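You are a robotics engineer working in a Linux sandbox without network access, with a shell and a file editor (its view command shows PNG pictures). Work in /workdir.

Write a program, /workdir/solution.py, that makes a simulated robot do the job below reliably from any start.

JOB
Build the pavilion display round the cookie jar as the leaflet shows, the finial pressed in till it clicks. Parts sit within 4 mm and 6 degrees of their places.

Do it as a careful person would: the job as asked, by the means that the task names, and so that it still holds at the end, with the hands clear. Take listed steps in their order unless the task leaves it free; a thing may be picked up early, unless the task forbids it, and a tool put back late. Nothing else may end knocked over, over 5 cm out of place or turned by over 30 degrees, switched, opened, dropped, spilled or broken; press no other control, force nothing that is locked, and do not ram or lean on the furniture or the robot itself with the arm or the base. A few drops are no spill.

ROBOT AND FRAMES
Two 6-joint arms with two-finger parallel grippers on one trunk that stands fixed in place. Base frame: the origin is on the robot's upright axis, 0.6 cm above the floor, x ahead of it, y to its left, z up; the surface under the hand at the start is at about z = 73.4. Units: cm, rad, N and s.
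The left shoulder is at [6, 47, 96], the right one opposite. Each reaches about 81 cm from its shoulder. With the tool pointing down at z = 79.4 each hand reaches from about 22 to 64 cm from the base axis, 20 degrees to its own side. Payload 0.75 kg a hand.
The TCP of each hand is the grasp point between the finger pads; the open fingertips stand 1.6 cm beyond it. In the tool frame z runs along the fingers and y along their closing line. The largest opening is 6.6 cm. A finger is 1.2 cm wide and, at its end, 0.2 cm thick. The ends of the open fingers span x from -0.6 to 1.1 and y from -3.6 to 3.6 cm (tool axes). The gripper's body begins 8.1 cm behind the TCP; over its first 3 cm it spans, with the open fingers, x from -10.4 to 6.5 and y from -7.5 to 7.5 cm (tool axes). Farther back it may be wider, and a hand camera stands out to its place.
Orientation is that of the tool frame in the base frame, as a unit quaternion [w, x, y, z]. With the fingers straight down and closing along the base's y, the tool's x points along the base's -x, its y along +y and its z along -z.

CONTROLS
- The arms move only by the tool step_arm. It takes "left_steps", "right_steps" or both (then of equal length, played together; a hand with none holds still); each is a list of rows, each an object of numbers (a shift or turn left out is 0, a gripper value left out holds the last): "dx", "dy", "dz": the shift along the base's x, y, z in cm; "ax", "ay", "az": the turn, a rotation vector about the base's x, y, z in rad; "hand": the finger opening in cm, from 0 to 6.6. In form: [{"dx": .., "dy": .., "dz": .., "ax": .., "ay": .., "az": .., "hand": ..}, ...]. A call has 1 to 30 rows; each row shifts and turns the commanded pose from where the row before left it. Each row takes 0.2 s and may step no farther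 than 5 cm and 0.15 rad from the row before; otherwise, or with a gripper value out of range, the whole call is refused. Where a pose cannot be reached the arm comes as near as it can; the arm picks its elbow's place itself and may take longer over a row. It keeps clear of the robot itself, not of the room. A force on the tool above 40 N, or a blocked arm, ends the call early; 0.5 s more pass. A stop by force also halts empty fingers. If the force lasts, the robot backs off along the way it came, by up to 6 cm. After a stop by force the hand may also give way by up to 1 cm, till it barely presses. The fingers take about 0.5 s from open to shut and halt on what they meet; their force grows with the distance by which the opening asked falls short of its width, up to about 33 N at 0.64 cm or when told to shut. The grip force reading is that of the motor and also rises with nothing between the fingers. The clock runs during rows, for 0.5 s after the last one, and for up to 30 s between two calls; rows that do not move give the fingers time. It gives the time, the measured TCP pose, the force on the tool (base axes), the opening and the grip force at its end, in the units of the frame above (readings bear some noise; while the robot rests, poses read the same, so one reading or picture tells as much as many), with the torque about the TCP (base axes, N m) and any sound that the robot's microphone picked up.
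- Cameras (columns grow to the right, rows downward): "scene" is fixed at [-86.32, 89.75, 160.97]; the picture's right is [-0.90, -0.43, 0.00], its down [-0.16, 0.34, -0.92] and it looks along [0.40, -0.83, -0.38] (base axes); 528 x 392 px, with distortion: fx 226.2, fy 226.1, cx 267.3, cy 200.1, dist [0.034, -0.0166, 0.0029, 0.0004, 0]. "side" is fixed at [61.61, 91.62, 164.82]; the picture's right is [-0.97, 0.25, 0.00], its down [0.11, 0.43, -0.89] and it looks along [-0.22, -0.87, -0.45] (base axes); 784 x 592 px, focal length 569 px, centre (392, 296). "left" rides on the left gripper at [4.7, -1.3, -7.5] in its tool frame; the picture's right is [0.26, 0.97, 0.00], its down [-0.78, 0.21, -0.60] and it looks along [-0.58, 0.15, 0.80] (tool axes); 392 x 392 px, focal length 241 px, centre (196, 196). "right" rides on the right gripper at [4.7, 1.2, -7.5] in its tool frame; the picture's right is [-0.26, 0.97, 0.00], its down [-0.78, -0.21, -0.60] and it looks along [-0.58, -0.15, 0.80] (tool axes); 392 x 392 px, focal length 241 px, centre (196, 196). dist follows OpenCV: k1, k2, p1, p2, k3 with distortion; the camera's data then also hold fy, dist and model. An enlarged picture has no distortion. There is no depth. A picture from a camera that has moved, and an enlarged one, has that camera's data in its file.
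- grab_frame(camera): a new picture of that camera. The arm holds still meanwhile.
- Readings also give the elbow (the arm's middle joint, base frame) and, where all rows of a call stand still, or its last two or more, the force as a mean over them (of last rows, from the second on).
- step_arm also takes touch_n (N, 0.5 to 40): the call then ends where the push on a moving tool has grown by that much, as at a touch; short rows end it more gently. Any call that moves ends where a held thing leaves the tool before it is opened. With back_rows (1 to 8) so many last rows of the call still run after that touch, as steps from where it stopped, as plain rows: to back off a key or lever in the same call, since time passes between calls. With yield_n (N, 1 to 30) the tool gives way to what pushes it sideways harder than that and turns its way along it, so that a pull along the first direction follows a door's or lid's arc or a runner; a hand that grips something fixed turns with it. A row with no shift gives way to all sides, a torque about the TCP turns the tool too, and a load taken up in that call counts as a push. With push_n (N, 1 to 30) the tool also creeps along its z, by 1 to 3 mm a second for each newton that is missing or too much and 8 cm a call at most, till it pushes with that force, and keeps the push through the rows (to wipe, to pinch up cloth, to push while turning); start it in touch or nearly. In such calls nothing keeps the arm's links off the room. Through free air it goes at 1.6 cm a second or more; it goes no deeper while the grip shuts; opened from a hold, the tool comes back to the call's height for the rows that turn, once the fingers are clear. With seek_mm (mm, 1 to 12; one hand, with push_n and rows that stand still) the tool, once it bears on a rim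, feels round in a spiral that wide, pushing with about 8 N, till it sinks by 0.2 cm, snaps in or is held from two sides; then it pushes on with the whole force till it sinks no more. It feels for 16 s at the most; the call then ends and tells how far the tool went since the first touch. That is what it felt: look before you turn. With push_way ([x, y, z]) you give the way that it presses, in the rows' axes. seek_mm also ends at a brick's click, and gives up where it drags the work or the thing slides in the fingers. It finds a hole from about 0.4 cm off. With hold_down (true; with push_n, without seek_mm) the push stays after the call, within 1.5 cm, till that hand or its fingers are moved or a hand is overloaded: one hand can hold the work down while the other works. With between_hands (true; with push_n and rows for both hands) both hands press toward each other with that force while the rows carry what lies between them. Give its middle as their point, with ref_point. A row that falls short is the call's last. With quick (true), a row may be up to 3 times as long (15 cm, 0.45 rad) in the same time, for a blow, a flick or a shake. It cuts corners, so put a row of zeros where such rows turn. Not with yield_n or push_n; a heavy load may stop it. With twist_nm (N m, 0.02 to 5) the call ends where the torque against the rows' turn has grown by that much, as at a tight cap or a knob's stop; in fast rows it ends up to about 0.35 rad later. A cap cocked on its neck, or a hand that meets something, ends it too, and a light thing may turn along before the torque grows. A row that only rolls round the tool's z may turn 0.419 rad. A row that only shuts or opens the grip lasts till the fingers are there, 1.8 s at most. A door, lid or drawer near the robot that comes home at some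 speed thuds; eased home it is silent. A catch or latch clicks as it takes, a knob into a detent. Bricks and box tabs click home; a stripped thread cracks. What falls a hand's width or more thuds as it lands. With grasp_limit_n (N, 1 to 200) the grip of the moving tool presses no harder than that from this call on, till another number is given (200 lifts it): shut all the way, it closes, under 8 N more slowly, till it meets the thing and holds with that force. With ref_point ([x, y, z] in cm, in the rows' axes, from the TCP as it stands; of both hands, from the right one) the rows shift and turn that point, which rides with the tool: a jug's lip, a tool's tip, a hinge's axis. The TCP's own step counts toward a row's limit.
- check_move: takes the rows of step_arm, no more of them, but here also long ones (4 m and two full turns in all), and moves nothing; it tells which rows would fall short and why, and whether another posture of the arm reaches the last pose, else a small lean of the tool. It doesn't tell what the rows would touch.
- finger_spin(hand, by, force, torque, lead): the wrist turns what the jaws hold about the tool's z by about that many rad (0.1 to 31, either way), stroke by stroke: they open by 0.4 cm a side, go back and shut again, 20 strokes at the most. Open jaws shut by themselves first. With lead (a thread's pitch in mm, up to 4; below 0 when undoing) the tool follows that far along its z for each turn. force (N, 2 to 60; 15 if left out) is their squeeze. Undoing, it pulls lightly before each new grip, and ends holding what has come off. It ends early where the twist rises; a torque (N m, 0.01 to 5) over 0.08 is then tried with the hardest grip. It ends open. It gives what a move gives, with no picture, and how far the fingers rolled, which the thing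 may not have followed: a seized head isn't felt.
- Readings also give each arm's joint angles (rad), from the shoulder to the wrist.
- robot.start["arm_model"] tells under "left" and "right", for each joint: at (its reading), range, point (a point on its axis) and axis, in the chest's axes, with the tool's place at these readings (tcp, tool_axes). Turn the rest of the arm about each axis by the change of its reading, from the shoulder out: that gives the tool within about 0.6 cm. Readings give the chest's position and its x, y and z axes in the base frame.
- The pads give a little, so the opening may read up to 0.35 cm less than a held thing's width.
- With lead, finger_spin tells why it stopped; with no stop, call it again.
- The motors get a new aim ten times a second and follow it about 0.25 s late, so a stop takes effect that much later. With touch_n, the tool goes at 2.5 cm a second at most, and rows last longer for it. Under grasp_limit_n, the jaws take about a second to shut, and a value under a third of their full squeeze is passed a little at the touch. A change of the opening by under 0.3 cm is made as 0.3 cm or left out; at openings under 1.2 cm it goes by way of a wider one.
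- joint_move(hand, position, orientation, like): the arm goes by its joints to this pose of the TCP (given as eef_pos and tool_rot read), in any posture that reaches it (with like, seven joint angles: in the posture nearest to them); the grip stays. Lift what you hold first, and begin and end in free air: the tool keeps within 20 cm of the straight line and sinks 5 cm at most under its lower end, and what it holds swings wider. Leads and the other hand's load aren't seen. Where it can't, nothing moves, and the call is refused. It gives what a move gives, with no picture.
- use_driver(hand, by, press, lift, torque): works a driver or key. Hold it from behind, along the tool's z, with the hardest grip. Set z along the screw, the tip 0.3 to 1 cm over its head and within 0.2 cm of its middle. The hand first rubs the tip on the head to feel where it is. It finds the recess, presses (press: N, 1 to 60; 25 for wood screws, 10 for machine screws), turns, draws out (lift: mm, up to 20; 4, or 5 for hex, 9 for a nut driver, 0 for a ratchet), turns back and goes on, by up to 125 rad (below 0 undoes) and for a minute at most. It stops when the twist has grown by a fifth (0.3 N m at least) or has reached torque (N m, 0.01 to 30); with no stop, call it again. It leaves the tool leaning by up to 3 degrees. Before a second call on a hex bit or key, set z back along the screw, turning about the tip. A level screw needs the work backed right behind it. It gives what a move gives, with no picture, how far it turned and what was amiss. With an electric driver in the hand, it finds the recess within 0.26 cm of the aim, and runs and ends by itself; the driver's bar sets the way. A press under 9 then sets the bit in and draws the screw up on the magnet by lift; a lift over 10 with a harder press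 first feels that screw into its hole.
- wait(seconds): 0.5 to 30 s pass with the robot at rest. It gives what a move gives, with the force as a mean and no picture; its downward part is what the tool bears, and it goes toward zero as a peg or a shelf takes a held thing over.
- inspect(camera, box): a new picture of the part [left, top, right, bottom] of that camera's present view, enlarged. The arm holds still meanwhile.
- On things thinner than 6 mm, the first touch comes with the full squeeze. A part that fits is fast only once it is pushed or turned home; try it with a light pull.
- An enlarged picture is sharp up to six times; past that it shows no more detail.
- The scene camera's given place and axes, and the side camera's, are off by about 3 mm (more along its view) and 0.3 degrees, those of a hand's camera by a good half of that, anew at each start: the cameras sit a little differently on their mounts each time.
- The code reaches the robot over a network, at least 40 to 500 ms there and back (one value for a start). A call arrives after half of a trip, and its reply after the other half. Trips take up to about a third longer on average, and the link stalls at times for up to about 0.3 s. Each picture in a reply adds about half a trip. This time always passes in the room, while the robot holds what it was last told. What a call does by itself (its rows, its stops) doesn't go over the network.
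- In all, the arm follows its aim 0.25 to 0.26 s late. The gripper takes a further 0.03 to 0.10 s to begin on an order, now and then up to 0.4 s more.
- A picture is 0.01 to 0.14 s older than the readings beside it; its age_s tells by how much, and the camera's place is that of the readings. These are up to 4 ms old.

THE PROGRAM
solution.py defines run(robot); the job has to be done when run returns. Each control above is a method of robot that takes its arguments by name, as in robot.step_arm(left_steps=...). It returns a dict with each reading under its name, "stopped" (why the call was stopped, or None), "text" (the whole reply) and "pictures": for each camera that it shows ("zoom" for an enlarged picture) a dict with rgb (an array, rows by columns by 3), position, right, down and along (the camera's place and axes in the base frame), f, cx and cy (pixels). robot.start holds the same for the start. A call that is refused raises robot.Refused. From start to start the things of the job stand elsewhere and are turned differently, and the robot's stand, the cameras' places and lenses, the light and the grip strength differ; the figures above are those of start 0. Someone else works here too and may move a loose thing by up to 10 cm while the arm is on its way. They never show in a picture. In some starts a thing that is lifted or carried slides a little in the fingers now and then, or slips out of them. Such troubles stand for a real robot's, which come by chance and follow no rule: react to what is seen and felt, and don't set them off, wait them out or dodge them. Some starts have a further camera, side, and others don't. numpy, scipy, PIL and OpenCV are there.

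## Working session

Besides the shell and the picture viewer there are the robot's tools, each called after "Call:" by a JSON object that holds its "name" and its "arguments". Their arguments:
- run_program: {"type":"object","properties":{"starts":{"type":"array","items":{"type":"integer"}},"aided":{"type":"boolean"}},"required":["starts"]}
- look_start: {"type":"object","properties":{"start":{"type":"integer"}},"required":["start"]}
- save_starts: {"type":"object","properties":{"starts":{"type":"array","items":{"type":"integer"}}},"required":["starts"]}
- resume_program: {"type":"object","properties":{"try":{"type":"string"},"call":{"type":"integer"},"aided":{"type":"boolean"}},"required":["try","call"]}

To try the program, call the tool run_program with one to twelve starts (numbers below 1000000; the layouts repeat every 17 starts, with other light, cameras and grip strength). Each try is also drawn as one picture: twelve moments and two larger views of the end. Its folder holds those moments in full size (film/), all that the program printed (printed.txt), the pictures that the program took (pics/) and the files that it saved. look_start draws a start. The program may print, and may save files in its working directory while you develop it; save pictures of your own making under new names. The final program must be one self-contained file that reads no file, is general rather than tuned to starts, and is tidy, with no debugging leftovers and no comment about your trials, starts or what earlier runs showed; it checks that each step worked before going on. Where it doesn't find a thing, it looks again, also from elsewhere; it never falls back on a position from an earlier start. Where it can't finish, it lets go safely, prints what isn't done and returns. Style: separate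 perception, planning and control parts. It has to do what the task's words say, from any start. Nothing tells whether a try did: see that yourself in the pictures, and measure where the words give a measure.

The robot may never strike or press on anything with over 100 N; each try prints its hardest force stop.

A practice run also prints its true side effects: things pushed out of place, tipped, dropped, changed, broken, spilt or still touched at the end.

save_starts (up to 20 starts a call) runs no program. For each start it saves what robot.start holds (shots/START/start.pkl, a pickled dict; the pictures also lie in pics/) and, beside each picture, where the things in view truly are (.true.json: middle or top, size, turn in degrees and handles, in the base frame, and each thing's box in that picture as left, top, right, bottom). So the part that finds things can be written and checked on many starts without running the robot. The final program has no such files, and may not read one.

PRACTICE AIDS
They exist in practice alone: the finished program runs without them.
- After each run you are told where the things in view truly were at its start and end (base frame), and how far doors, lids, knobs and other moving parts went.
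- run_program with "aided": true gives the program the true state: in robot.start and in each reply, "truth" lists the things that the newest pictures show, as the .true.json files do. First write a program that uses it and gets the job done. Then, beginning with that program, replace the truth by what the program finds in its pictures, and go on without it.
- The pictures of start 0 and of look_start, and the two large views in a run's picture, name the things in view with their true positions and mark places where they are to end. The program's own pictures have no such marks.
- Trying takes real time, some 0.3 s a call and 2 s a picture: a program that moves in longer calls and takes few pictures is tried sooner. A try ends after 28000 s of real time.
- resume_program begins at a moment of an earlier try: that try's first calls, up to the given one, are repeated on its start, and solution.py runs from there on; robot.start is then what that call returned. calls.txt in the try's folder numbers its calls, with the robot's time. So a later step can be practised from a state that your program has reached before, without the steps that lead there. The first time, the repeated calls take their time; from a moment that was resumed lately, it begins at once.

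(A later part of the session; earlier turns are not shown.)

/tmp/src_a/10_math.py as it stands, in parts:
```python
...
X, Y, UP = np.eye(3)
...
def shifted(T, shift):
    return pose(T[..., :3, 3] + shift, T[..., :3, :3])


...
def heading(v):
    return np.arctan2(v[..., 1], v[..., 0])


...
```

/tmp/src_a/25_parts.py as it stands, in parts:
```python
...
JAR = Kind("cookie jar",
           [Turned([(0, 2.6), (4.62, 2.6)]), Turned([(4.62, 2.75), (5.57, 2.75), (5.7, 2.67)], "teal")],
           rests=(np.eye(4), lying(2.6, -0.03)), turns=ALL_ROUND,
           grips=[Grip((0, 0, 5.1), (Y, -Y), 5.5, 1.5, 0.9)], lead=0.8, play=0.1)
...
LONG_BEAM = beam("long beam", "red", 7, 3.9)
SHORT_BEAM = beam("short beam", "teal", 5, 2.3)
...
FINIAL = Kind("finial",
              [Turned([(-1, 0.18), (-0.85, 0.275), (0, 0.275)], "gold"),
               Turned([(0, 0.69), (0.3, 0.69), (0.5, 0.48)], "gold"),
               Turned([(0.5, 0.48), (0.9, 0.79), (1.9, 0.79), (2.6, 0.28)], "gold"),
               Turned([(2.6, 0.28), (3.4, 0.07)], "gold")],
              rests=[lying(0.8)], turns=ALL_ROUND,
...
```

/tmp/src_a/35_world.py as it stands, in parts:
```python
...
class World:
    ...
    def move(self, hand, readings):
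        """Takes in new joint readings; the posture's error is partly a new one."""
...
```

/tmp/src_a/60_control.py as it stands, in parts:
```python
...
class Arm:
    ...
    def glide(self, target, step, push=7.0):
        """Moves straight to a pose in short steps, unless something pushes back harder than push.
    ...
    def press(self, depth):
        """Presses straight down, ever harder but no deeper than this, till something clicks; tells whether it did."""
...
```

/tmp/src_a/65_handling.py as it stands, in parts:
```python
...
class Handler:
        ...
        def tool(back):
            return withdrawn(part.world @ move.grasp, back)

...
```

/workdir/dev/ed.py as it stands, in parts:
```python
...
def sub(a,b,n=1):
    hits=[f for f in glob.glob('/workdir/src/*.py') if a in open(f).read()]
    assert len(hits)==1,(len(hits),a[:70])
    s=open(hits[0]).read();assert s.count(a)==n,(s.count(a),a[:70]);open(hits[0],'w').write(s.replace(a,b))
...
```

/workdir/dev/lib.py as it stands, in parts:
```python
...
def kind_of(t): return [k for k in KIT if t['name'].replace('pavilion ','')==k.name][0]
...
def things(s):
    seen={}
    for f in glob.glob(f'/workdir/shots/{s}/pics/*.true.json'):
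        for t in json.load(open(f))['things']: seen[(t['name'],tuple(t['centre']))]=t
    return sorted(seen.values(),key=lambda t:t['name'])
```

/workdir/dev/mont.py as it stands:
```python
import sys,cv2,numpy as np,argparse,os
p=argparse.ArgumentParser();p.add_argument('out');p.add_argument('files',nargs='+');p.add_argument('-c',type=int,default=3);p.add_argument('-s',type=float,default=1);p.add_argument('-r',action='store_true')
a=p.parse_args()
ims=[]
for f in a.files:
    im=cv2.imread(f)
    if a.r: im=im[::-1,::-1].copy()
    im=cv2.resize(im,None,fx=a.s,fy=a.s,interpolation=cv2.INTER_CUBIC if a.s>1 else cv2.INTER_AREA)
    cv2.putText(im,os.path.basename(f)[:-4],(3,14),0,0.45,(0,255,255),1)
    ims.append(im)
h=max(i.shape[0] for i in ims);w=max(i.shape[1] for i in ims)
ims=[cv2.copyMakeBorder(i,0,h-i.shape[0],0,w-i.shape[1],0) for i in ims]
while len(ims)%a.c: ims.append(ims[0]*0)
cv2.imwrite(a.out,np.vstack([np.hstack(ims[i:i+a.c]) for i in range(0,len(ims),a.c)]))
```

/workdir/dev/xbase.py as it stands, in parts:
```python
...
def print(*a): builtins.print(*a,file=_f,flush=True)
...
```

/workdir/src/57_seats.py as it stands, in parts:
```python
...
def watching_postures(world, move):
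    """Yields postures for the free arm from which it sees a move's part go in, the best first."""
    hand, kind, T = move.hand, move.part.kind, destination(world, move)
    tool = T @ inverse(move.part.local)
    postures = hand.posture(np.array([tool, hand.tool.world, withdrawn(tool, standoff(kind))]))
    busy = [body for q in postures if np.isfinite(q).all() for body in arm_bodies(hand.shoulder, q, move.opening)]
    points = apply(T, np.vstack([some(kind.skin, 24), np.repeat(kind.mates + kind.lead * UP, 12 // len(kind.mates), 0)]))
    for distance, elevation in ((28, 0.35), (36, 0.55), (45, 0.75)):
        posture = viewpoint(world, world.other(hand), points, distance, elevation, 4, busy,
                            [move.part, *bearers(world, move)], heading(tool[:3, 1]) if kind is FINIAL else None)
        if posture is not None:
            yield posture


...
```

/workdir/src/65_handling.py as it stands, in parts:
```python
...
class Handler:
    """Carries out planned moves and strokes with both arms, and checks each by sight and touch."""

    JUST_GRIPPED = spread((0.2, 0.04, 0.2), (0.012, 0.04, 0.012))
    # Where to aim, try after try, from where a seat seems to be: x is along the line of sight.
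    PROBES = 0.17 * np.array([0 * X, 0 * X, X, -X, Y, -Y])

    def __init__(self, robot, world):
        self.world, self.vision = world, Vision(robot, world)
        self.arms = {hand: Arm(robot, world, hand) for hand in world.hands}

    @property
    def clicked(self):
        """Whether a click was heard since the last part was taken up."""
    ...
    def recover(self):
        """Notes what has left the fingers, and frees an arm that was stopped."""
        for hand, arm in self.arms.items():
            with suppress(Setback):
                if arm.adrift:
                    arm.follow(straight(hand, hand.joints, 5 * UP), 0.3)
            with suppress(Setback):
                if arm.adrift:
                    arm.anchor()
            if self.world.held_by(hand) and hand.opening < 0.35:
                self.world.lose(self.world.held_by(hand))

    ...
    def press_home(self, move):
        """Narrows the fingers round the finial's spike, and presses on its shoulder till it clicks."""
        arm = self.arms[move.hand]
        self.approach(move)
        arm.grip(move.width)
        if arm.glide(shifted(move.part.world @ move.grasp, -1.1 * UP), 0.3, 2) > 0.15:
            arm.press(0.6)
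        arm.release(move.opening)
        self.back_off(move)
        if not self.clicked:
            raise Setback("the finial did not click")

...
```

```bash
cd /workdir/dev; cat ed.py; cat syn.py; cat ../src/55_moves*
```

```text
import glob
def sub(a,b,n=1):
    hits=[f for f in glob.glob('/workdir/src/*.py') if a in open(f).read()]
    assert len(hits)==1,(len(hits),a[:70])
    s=open(hits[0]).read();assert s.count(a)==n,(s.count(a),a[:70]);open(hits[0],'w').write(s.replace(a,b))
def between(a,z,b):
    "replace from the start of a up to (not including) z"
    hits=[f for f in glob.glob('/workdir/src/*.py') if a in open(f).read()]
    assert len(hits)==1,(len(hits),a[:70])
    s=open(hits[0]).read();assert s.count(a)==1,a;i=s.index(a);j=s.index(z,i+1) if z else len(s);open(hits[0],'w').write(s[:i]+b+s[j:])
from psim import *
def synth(n):
    rng=np.random.default_rng(n);s=n%17
    class R: start=pickle.load(open(f'../shots/{s}/start.pkl','rb'))
    B=Builder(R);w=B.world;fillworld(w,s,rng)
    sm=[p for p in w.parts if p.kind in(LONG_BEAM,SHORT_BEAM,FINIAL)]
    for p in sm: p.parent=None
    d=np.r_[rng.uniform(-2,2),rng.uniform(-5,5),0]
    for p in w.riders(w.table): p.local=shifted(p.local,d)
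    w.brink=w.brink+d
    for p in sm:
        F=footprints(w,w.things())
        while 1:
            T=pose([rng.uniform(28,70),w.holder.middle[1]+rng.uniform(-40,16),w.level],rot_z(rng.uniform(0,7)))@p.kind.rests[0]
            if F.query(apply(T,p.kind.skin)[:,:2])[0].min()>1.0 and F.query(T[:2,3])[0]>1.5 and min(norm((T[:3,3]-h.shoulder)[:2]) for h in w.hands)<73: break
        w.put_on_table(p,T,0,0)
    return B
if __name__=='__main__':
  for n in map(int,sys.argv[1:]):
    B=synth(n);t0=time.time();o.clear()
    try: B.build();ok='ok'
    except Setback: ok='FAIL'
    plot(B,n);B.stand_back();print(n,ok,f'{time.time()-t0:.0f}s',' '.join(o),flush=True)
# =============================================================================
# Planning: which hand takes which part how, and where it puts it
# =============================================================================

# grasp: the tool in the part's frame. width: of the part there. place: where the part goes, in the
# frame of base. cost: of this move and of all that must follow it.
Move = namedtuple("Move", "cost hand part grasp width opening base place")
# The shut fingertips bear on a part and draw it along by shift. tools: the tool's poses, in the part's frame.
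Stroke = namedtuple("Stroke", "hand part tools shift")

RELAY_COST, OPENING_SPARE, HOVER = 3.0, 2.2, 3.0


def standoff(kind):
    """How far back along the tool the fingers are well clear of a part."""
    return 9.5 if kind is POST else 5.0


def grasps(kind, T, grips=None):
    """Poses of the tool in the frame of a part that lies at T, with their widths, costs and roughness.

    Round a low part the tool may also be canted a little, to keep the gripper's body off what stands beside it.
    """
    up, found = T[2, :3], []
    floor = (kind.corners @ up).min() + 0.27
    for rank, grip in enumerate(grips or kind.grips):
        cants = (0, -0.15, 0.15) if grip.point @ up < floor + 1 and not grip.rough else (0,)
        for line, lean, cant in itertools.product(grip.lines, 0.15 * np.arange(-9, 10), cants):
            if abs(line @ up) < 0.4 and abs(lean) <= grip.lean:
                y = rot(cant * np.cross(line, up)) @ line
                z = rot(y * lean) @ unit((up @ y) * y - up)
                tip = grip.point + grip.depth * z
                tip -= z * beyond(floor + 0.5 * abs(np.sin(lean)) + 2 * abs(cant), tip @ up) / np.cos(lean)
                found.append((pose(tip, np.c_[np.cross(y, z), y, z]) @ pose(-FINGERTIP), grip.width,
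                              0.8 * (rank > 0) + 12 * abs(cant), grip.rough or cant != 0))
    return [np.array(column) for column in zip(*found)]


def tool_costs(hand, tools):
    lean = angle_between(tools[..., :3, 2], -UP)
    return np.where(lean < 1.65, strain(hand, backward(hand.shoulder, tools)) + 1.2 * lean ** 2, np.inf)


def crowding(room, hand, kind, place, grasp, width):
    """The cost of the gripper's nearness to things while it is round a part at a place, and as it leaves."""
    tool, opening = place @ grasp, min(width + OPENING_SPARE, WIDEST)
    q = backward(hand.shoulder, np.array([tool, withdrawn(tool, 2.5), withdrawn(tool, standoff(kind)),
                                          shifted(tool, (kind.lead + HOVER) * UP)]))
    if np.isinf(strain(hand, q)).any():
        return np.inf
    at, near, *away = (arm_bodies(hand.shoulder, joints, opening) for joints in [*q[:2], *straight(hand, q[2], 12 * UP)[::3]])
    if Room(room.level, [(kind, place)]).gap(at) < 0.15:
        return np.inf
    gap = room.gap_to_things(at + near, 1.2)
    if gap > 0.25:
        gap = room.gap_to_things(sum(away, []), gap + 0.4) - 0.4
    return 3 * (1.2 - gap) ** 2 if gap > 0.25 else np.inf


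def present(world, part):
    """The scene round a part, each thing as (shape, pose), as it is now."""
    return world.things([part])


def foreseen(world, part):
    """The scene round a part as it will be when the leaflet comes to that part."""
    earlier = list(itertools.takewhile(lambda kind: kind is not part.kind, STEPS))
    built = [(kind, world.plinth.world @ seat) for kind in earlier for seat in STEPS[kind]]
    return built + world.things([part] + [other for other in world.parts if other.kind in earlier])


def footprints(world, things):
    """A search tree of the points, seen from above, that are covered by things or are off the table."""
    return cKDTree(np.vstack([apply(T, shape.skin) for shape, T in things] + [world.brink])[:, :2])


def free_places(world, part, things):
    """Poses on the table, among the things, where a part could lie as it lies now; and their costs."""
    kind = part.kind
    lying_now = kind.resting(part.world, world.level)
    lying_now = shifted(lying_now, -apply(lying_now, kind.middle) * (1, 1, 0))
    taken, tries = footprints(world, things), grid(np.arange(24, 66, 3), np.arange(-66, 40, 3), [0], around(16))
    tries = tries[taken.query(tries[:, :2])[0] > 2.5]
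    places = pose(tries[:, :3], rot_z(tries[:, 3])) @ lying_now
    outline = (places[:, None] @ pose(np.vstack([some(kind.corners, 16), some(kind.skin, 16)])))[..., :2, 3]
    space = taken.query(outline, distance_upper_bound=4)[0].min(1)
    return places[space > 1.8], 0.4 * beyond(4, space[space > 1.8])


class Journey:
    """The cheapest way to bring a part to one of some goals, setting it down up to twice on the way.

    Its table holds a cost for each scene, hand, place and grasp. Places that look alike share a station.
    The last leg is made in the last scene, the others in the first.
    Crowding is slow to work out, so it is added only for entries that the cheapest way uses.
    A whim above zero varies the choice of grasp, for when the usual one has failed.
    """

    START, GOAL = 0, 1

    def __init__(self, world, part, base, goals, scenes, whim=0):
        self.world, self.part, kind = world, part, part.kind
        scenes = [scene(world, part) for scene in scenes]
        self.rooms = [Room(world.level, things) for things in scenes]
        self.grasps, self.widths, extra, rough = grasps(kind, part.world)
        extra = extra + min(whim, 3) * np.random.default_rng(whim).random(len(extra))
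        alike = kind.turns[part.world[2, :3] @ kind.turns[:, :3, :3] @ part.world[2, :3] > 0.98]
        stations = [(None, part.world @ alike, 0), (base, goals, 0)]
        stations += [(rack, rack.world @ seat @ kind.turns, 1)
                     for rack, seat in world.empty_seats(kind) if rack is world.holder]
        if part.parent is world.table:
            stations += [(world.table, [T], cost) for T, cost in zip(*free_places(world, part, sum(scenes, [])))]
        self.bases, places, costs = zip(*stations)
        self.places = np.concatenate(places)
        self.station = np.repeat(np.arange(len(places)), [len(p) for p in places])
        table = np.array([tool_costs(hand, self.places[:, None] @ self.grasps) for hand in world.hands])
        table += np.array(costs)[self.station, None] + np.where(self.station == self.GOAL, 1.5, 0.5)[:, None] * extra
        table[:, np.outer([isinstance(self.bases[station], Part) for station in self.station], rough)] = np.inf
        self.table = np.array([table] * len(scenes), np.float32)

    def first_move(self):
        checked = set()
        for _ in range(4000):
            cost, entries = self._cheapest()
            if np.isinf(cost):
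                break
            if checked.issuperset(entries):
                return self._move(cost, *entries[:2])
            for scene, hand, place, grasp in set(entries) - checked:
                self.table[scene, hand, place, grasp] += crowding(
                    self.rooms[scene], self.world.hands[hand], self.part.kind,
                    self.places[place], self.grasps[grasp], self.widths[grasp])
            checked.update(entries)
        return None

    def _cheapest(self):
        """The least cost, and the table's entries for each picking up and setting down."""
        firsts = np.flatnonzero(np.diff(self.station, prepend=-1))
        onward, legs, costs = np.where(self.station == self.GOAL, 0, np.inf).astype(np.float32), [], []
        for scene in (len(self.rooms) - 1, 0, 0):
            setting = self.table[scene] + onward[:, None]
            picking = self.table[scene] + setting.min(1, keepdims=True)
            least = np.minimum.reduceat(picking.min((0, 2)), firsts)
            onward = np.where(self.station > self.GOAL, RELAY_COST + least[self.station], np.inf)
            legs.append((scene, picking, setting))
            costs.append(least[self.START])
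        station, entries = self.START, []
        for scene, picking, setting in legs[np.argmin(costs)::-1]:
            here = picking[:, self.station == station]
            hand, place, grasp = np.unravel_index(np.argmin(here), here.shape)
            end = np.argmin(setting[hand, :, grasp])
            entries += [(scene, hand, firsts[station] + place, grasp), (scene, hand, end, grasp)]
            station = self.station[end]
        return min(costs), entries

    def _move(self, cost, picking, setting):
        (_, hand, start, grasp), end = picking, setting[2]
        turn, base = inverse(self.part.world) @ self.places[start], self.bases[self.station[end]]
        return Move(cost, self.world.hands[hand], self.part, turn @ self.grasps[grasp], self.widths[grasp],
                    min(self.widths[grasp] + OPENING_SPARE, WIDEST),
                    base, inverse(base.world) @ self.places[end] @ inverse(turn))


def move_toward(world, part, seat, whim, scenes):
    """The first move of the best way to bring a part to a seat on the plinth, or None."""
    return Journey(world, part, world.plinth, world.plinth.world @ seat @ part.kind.turns, scenes, whim).first_move()


def allot(world, kind, whim, scene):
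    """Pairs the loose parts of a kind with its empty seats, the farthest first: (part, seat, first move or None)."""
    parts, seats = loose(world, kind), [seat for seat in far_first(world, STEPS[kind]) if not filled(world, seat)]
    moves = [[move_toward(world, part, seat, whim, [scene]) for part in parts] for seat in seats]
    costs = np.reshape([[move.cost if move else 50 for move in row] for row in moves], (len(seats), len(parts)))
    urgency = 0.3 ** np.arange(len(seats))[:, None]
    return [(parts[j], seats[i], moves[i][j]) for i, j in zip(*linear_sum_assignment(urgency * costs))]


def next_action(world, kind, whim):
    """A move or a stroke toward seating a part of this kind, or None."""
    pairs = allot(world, kind, whim, present)
    return first(move for _, _, move in pairs) or first(fetching_stroke(world, part) for part, _, _ in pairs)


def staging_action(world, whim):
    """A move or a stroke for a part that the pavilion would shut off from the hands; or None."""
    for kind in list(STEPS)[2:]:
        for part, seat, late in allot(world, kind, whim, foreseen):
            early = move_toward(world, part, seat, whim, [present, foreseen])
            if early and early.base is world.table and (late is None or early.cost < late.cost - 1.5):
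                return early
            stroke = None if early or late else fetching_stroke(world, part)
            if stroke:
                return stroke
    return None


def pressing_move(world, part, whim):
    """A move that brings the fingers astride the seated finial, with a level edge to bear on it; or None."""
    held = (ALL_ROUND[:, None] @ grasps(part.kind, part.world, [STRADDLE])[0]).reshape(-1, 4, 4)
    tools, room = part.world @ held, Room(world.level, present(world, part))
    slope = angle_between(-tools[:, None, 2, :3], FINGER_EDGES).min(1)
    extra = np.where(slope < 0.25, 10 * slope ** 2, np.inf) + min(whim, 3) * np.random.default_rng(whim).random(len(held))
    moves = [Move(cost, hand, part, grasp, STRADDLE.width, STRADDLE.width + OPENING_SPARE, part.parent, part.seat)
             for hand in world.hands for cost, grasp in zip(tool_costs(hand, tools) + extra, held)]
    best = cheapest([move.cost for move in moves],
                    lambda k: crowding(room, moves[k].hand, part.kind, part.world, moves[k].grasp, STRADDLE.width), 100)
    return None if best is None else moves[best]


def best_stroke(world, part, options):
    """The best stroke among options, each (hand, where the fingertips bear, shift, cost); or None."""
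    strokes, costs, progress = [], [], np.linspace(0, 1, 8)
    for hand, tip, shift, cost in options:
        for lean, righting, askew in grid((0.3, 0.5, 0.7, 0.8, 0.9), (0, 0.2), (-0.5, -0.25, 0, 0.25, 0.5)):
            turns = rot_z(heading(tip - hand.shoulder) + askew) @ rot_y(np.pi - lean + righting * progress)
            tools = pose(tip + np.outer(progress, shift), turns) @ pose(-FINGERTIP - 0.5 * X)
            strokes.append(Stroke(hand, part, inverse(part.world) @ tools, shift))
            costs.append(cost + tool_costs(hand, tools).max() + righting + abs(askew))
    room = Room(world.level, world.things([part]))

    def surcharge(k):
        shoulder = strokes[k].hand.shoulder
        gap = min(room.gap(arm_bodies(shoulder, q, 0)) for q in backward(shoulder, part.world @ strokes[k].tools))
        return 3 * beyond(1, gap) if gap > 0.4 else np.inf

    best = cheapest(costs, surcharge, 150)
    return None if best is None else strokes[best]


def pushed(part, point, shift):
    """The poses that a part slides through as one of its points is pushed along the table."""
    poses, step = [part.world], shift / 8
    for _ in range(8):
        lever = poses[-1][:3, :3] @ point
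        turn = np.cross(lever, step) * UP / (part.kind.radius ** 2 / 4 + lever @ lever)
        poses.append(twisted(poses[-1], np.r_[step - np.cross(turn, lever), turn]))
    return poses[1:]


def fetching_stroke(world, part):
    """A stroke on a beam's side that leaves it where a hand takes it more easily; or None."""
    if part.kind not in BEAMS:
        return None
    others, held, options = footprints(world, present(world, part)), grasps(part.kind, part.world)[0], []

    def remoteness(T):
        return min(min(tool_costs(hand, T @ held).min(), 5) + 0.3 * beyond(norm((T[:3, 3] - hand.shoulder)[:2]), 55)
                   for hand in world.hands)

    def space(T):
        return others.query(apply(T, some(part.kind.skin, 60))[:, :2])[0]

    for share, side, slant, length in grid((-0.7, 0, 0.7), (-1, 1), (-0.4, 0, 0.4), (3, 5, 8)):
        point, normal = share * part.kind.high[0] * X, side * np.cross(UP, part.world[:3, 0])
        shift = length * rot_z(slant) @ normal
        way = pushed(part, point, shift)
        if min(space(T).min() for T in way) > min(0.8, space(part.world).min() - 0.1):
            cost = 2 * remoteness(way[-1]) + 2 * beyond(4, space(way[-1])).mean()
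            options += [(hand, apply(part.world, point) - 1.4 * normal + 0.5 * UP, shift, cost) for hand in world.hands]
    return best_stroke(world, part, options)


def site_costs(world, sites):
    """For poses of the plinth, the cost of reaching the most awkward of its seats."""
    worst = np.zeros(len(sites))
    for kind, seats in STEPS.items():
        held, _, extra, rough = grasps(kind, kind.rests[0] if kind is FINIAL else pose())
        held, extra = held[~rough], extra[~rough]
        for seat in seats:
            tools = sites[:, None, None] @ seat @ kind.turns[:, None] @ held
            tools = np.array([tools, shifted(tools, (kind.lead + HOVER) * UP)])
            worst = np.maximum(worst, np.min([tool_costs(hand, tools).max(0) + extra for hand in world.hands], (0, 2, 3)))
    return worst


def better_site(world):
    """A shift that brings the plinth's seats within easy reach, and the things in its way."""
    plinth, easy, bearable = world.plinth, 1.3, 4.0
    if site_costs(world, plinth.world[None])[0] < bearable:
        return np.zeros(3), []
    shifts = grid(np.arange(-18, 1, 2), np.arange(-18, 19, 2), [0])
    costs = 2 * beyond(site_costs(world, shifted(plinth.world, shifts)), easy) + 0.12 * norm(shifts)

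    def in_the_way(shift):
        swept = sweep(plinth, shift)
        return [part for part in world.riders(world.table) if part is not plinth and swept.gap(part.skin, 1) < 0.8]

    best = cheapest(costs, lambda k: sum(2 if part.kind.grips else np.inf for part in in_the_way(shifts[k])), 200)
    return (np.zeros(3), []) if best is None or not shifts[best].any() else (shifts[best], in_the_way(shifts[best]))


def sweep(part, shift):
    corners = apply(part.world, part.kind.corners)
    return Shape([Solid(np.vstack([corners, corners + shift]))], spacing=3)


def plinth_stroke(world, shift):
    """A stroke from within the plinth's recess."""
    tip = apply(world.plinth.world, 2.2 * UP) + 0.8 * unit(shift)
    return best_stroke(world, world.plinth, [(hand, tip, shift, 0) for hand in world.hands])


def clearing_move(world, part, shift):
    """A move that takes a part out of the way of the plinth's shift."""
    swept, (places, _) = sweep(world.plinth, shift), free_places(world, part, world.things([part]))
    goals = [T for T in places if swept.gap(apply(T, some(part.kind.skin, 60)), 6) > 5]
    return Journey(world, part, world.table, np.array(goals), [present]).first_move() if goals else None
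```

```bash
cd /workdir/dev; cat > /tmp/e.py <<'E'
from ed import *
sub("heading(tool[:3, 1]) if kind is FINIAL else None)","heading(tool[:3, 1]))")
sub("np.array([0 * X, 0 * X, X, -X, Y, -Y])","np.array([0 * X, 0 * X, X, -X, 2 * X, -2 * X, Y, -Y])")
sub('''        if arm.glide(shifted(move.part.world @ move.grasp, -1.1 * UP), 0.3, 2) > 0.15:
            arm.press(0.6)
''','''        with suppress(Setback):
            if arm.glide(shifted(move.part.world @ move.grasp, -1.1 * UP), 0.3, 2) > 0.15:
                arm.press(0.6)
''')
E
PYTHONPATH=. python /tmp/e.py; (python syn.py 224 243 111 117 > /tmp/a.txt & python syn.py 244 250 165 > /tmp/b.txt; wait); cat /tmp/a.txt /tmp/b.txt | cut -c1-330; python mont.py /tmp/m.png /tmp/p224.png /tmp/p243.png /tmp/p244.png /tmp/p250.png /tmp/p111.png /tmp/p117.png /tmp/p165.png -c 3 -s 1
```

```text
224 FAIL 23s co:r0(0.3) po:l2(0.6) po:l1(0.3) po:r2(0.8) po:l3(0.8) lo:r2(0.6) <NO LONG BEAM CAN BE BROUGHT TO ITS SEAT>
243 FAIL 33s co:r0(0.3) DRAW-lo:l[-8. -1.] po:r2(0.8) po:l1(0.5) po:r5(0.9) po:l7(1.1) lo:l6(0.1)* lo:r2(0.5) lo:l7(0.2)* lo:r0(0.0) sh:l4(0.9) sh:l6(0.4)* sh:r2(0.6) wi:r0(0.0) st:r1(0.1) <NO FINIAL CAN BE BROUGHT TO ITS SEAT>
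111 FAIL 35s co:r0(0.1) po:r1(0.5) po:r0(0.3) po:r1(0.5) po:r1(0.6) lo:r5(0.6) lo:l6(0.0)* lo:r2(0.6) sh:r1(0.3) <NO SHORT BEAM CAN BE BROUGHT TO ITS SEAT>
117 FAIL 47s co:r0(0.0) DRAW-lo:l[-7.  4.] DRAW-sh:r[-8. -2.] po:r0(0.0) po:r0(0.3) po:r1(0.5) po:r2(0.6) lo:r0(0.0) lo:l5(0.5)* lo:r0(0.0) sh:r1(0.0) sh:r1(0.4) wi:r0(0.0) st:r0(0.1) <NO FINIAL CAN BE BROUGHT TO ITS SEAT>
244 FAIL 49s co:r0(0.1) po:l1(0.3) po:r3(0.8) po:l0(0.0) po:l1(0.4) lo:l0(0.1) lo:l9(0.9) sh:l3(0.5) <NO SHORT BEAM CAN BE BROUGHT TO ITS SEAT>
250 FAIL 45s co:r0(0.0) lo:r7(0.5)* sh:r4(0.1)* po:l1(0.5) po:r1(0.5) po:l0(0.1) po:r3(0.8) lo:r0(0.0) lo:l6(0.1)* lo:r1(0.5) sh:r0(0.0) sh:l1(0.4) wi:r0(0.0) st:r0(0.1) <NO FINIAL CAN BE BROUGHT TO ITS SEAT>
165 ok 118s co:r0(0.0) po:l1(0.6) po:r1(0.6) po:l0(0.3) po:l4(0.8) lo:l3(0.7) lo:l25(0.1)* lo:l16(0.8)* lo:r6(0.8) sh:r3(0.3) sh:l2(0.6) wi:r0(0.0) st:r0(0.1) fi:r8(0.6>0.6)* fi:r2(0.6>1.0) PRESS:r1(0.15)
```

View /tmp/m.png

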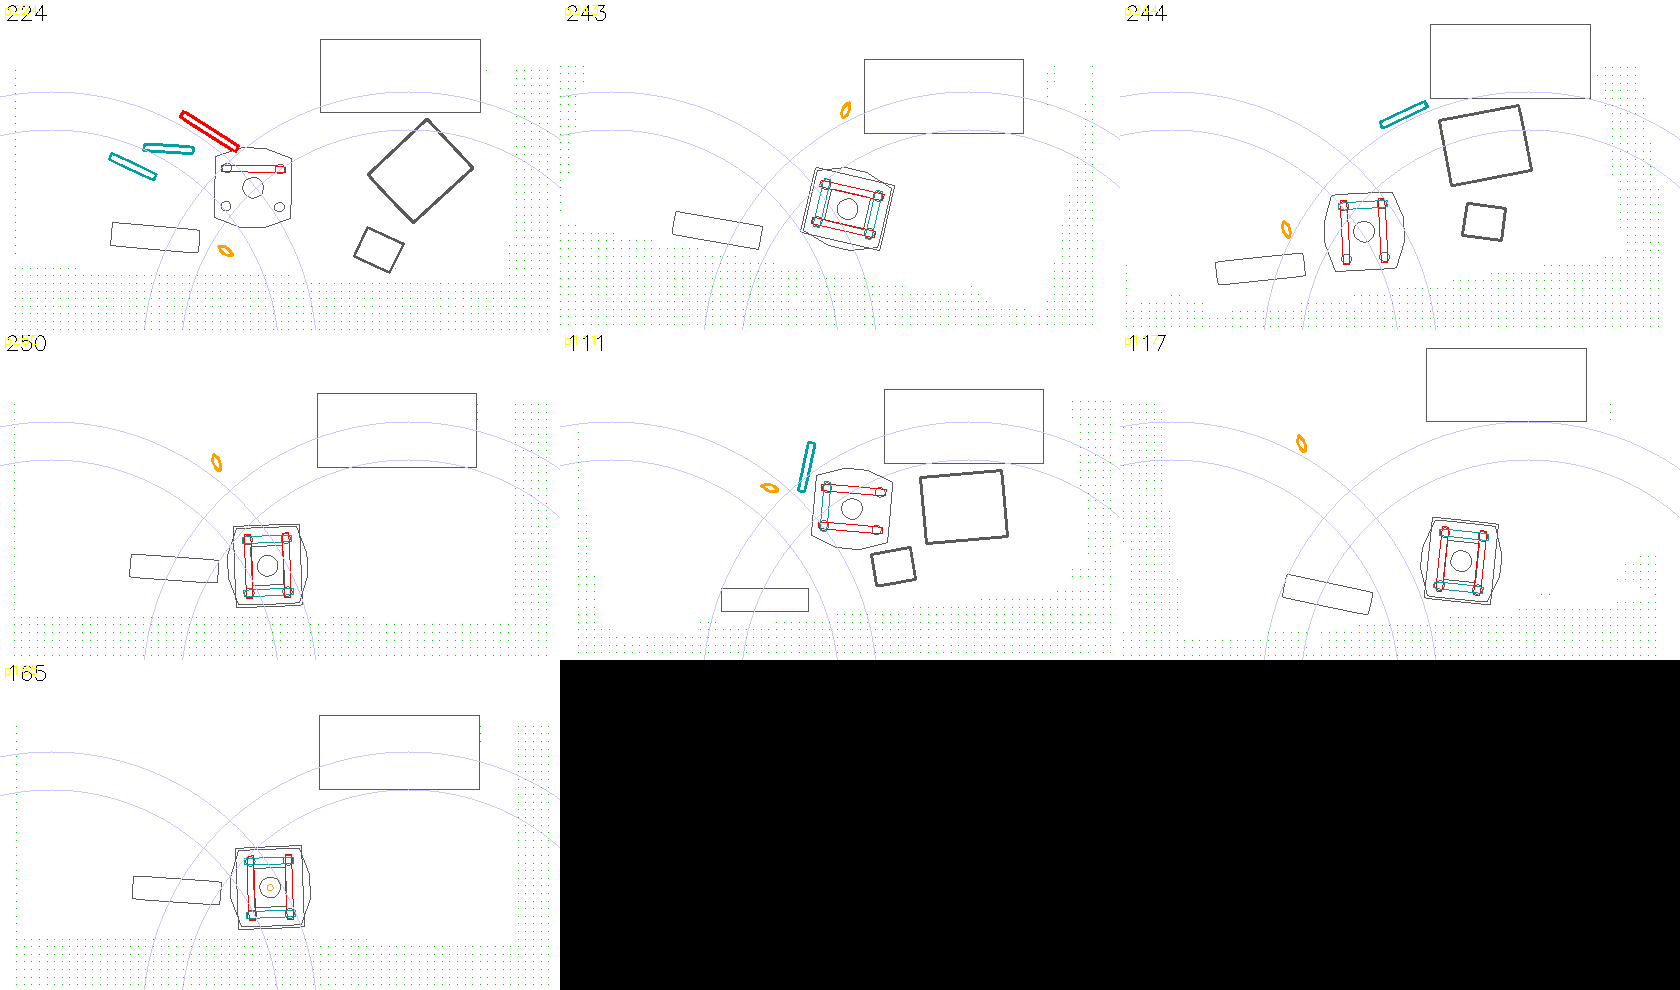

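```bash
cd /workdir/dev; cat > /tmp/q.py <<'E'
from lib import *
for s in range(17):
    r={}
    for t in things(s):
        k=kind_of(t)
        if k in(FINIAL,LONG_BEAM,SHORT_BEAM,JAR): r.setdefault(k.name[:2],[]).append(int(min(np.hypot(t['centre'][0]-6,t['centre'][1]-y) for y in(47,-47))))
    print(s,r)
E
PYTHONPATH=. python /tmp/q.py; python build.py log s1; cat s1.py; cat build.py
nohup sh -c "python psim.py \$(ls ../shots | sort -n | sed -n '1~2p') > /tmp/ps1.txt 2>&1 & python psim.py \$(ls ../shots | sort -n | sed -n '2~2p') > /tmp/ps2.txt 2>&1" >/dev/null 2>&1 &
```

```text
2483 lines
D.maxset=8
import glob,sys
s=''.join(open(f).read() for f in sorted(glob.glob('/workdir/src/*.py'))).rstrip()+'\n'
for f in sys.argv[1:]: s+='\n\n'+open(f'/workdir/dev/{f}.py').read()
open('/workdir/solution.py','w').write(s)
compile(s,'s','exec');print(len(s.splitlines()),'lines')Traceback (most recent call last):
  File "/tmp/q.py", line 1, in <module>
    from lib import *
  File "/workdir/dev/lib.py", line 3, in <module>
    for _f in sorted(glob.glob(os.environ.get('SRC','/workdir/src')+'/*.py')): exec(compile(open(_f).read(),_f,'exec'))
                                                                               ~~~~^^^^^^^^^^^^^^^^^^^^^^^^^^^^^^^^^^^^
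  File "/workdir/src/10_math.py", line 6, in <module>
    import cv2
ModuleNotFoundError: No module named 'cv2'
```

```bash
cd /workdir/dev; PYTHONPATH=$PYTHONPATH:. python /tmp/q.py; echo 'D.maxset=16' > s1.py; python build.py log s1
```

```text
0 {'co': [32], 'fi': [60], 'lo': [54, 64], 'sh': [33, 68]}
1 {'co': [28], 'fi': [54], 'lo': [69, 71], 'sh': [61, 53]}
2 {'co': [41], 'fi': [34], 'lo': [60, 49], 'sh': [71, 44]}
3 {'co': [50], 'fi': [43], 'lo': [48, 64], 'sh': [71, 57]}
4 {'co': [40], 'fi': [25], 'lo': [60, 65], 'sh': [54, 48]}
5 {'co': [57], 'fi': [39], 'lo': [55, 73], 'sh': [67, 65]}
6 {'co': [52], 'fi': [41], 'lo': [61, 27], 'sh': [43, 66]}
7 {'co': [31], 'fi': [38], 'lo': [38, 46], 'sh': [67, 62]}
8 {'co': [37], 'fi': [67], 'lo': [60, 48], 'sh': [36, 68]}
9 {'co': [33], 'fi': [43], 'lo': [32, 56], 'sh': [57, 70]}
10 {'co': [58], 'fi': [49], 'lo': [46, 61], 'sh': [68, 66]}
11 {'co': [24], 'fi': [59], 'lo': [63, 55], 'sh': [29, 63]}
12 {'co': [35], 'fi': [61], 'lo': [60, 52], 'sh': [71, 65]}
13 {'co': [47], 'lo': [50, 70], 'sh': [47, 61]}
14 {'co': [57], 'fi': [42], 'lo': [55, 43], 'sh': [47, 70]}
15 {'co': [55], 'fi': [43], 'lo': [51, 56], 'sh': [32, 68]}
16 {'co': [64], 'fi': [44], 'lo': [63, 42], 'sh': [53, 64]}
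2483 lines
```

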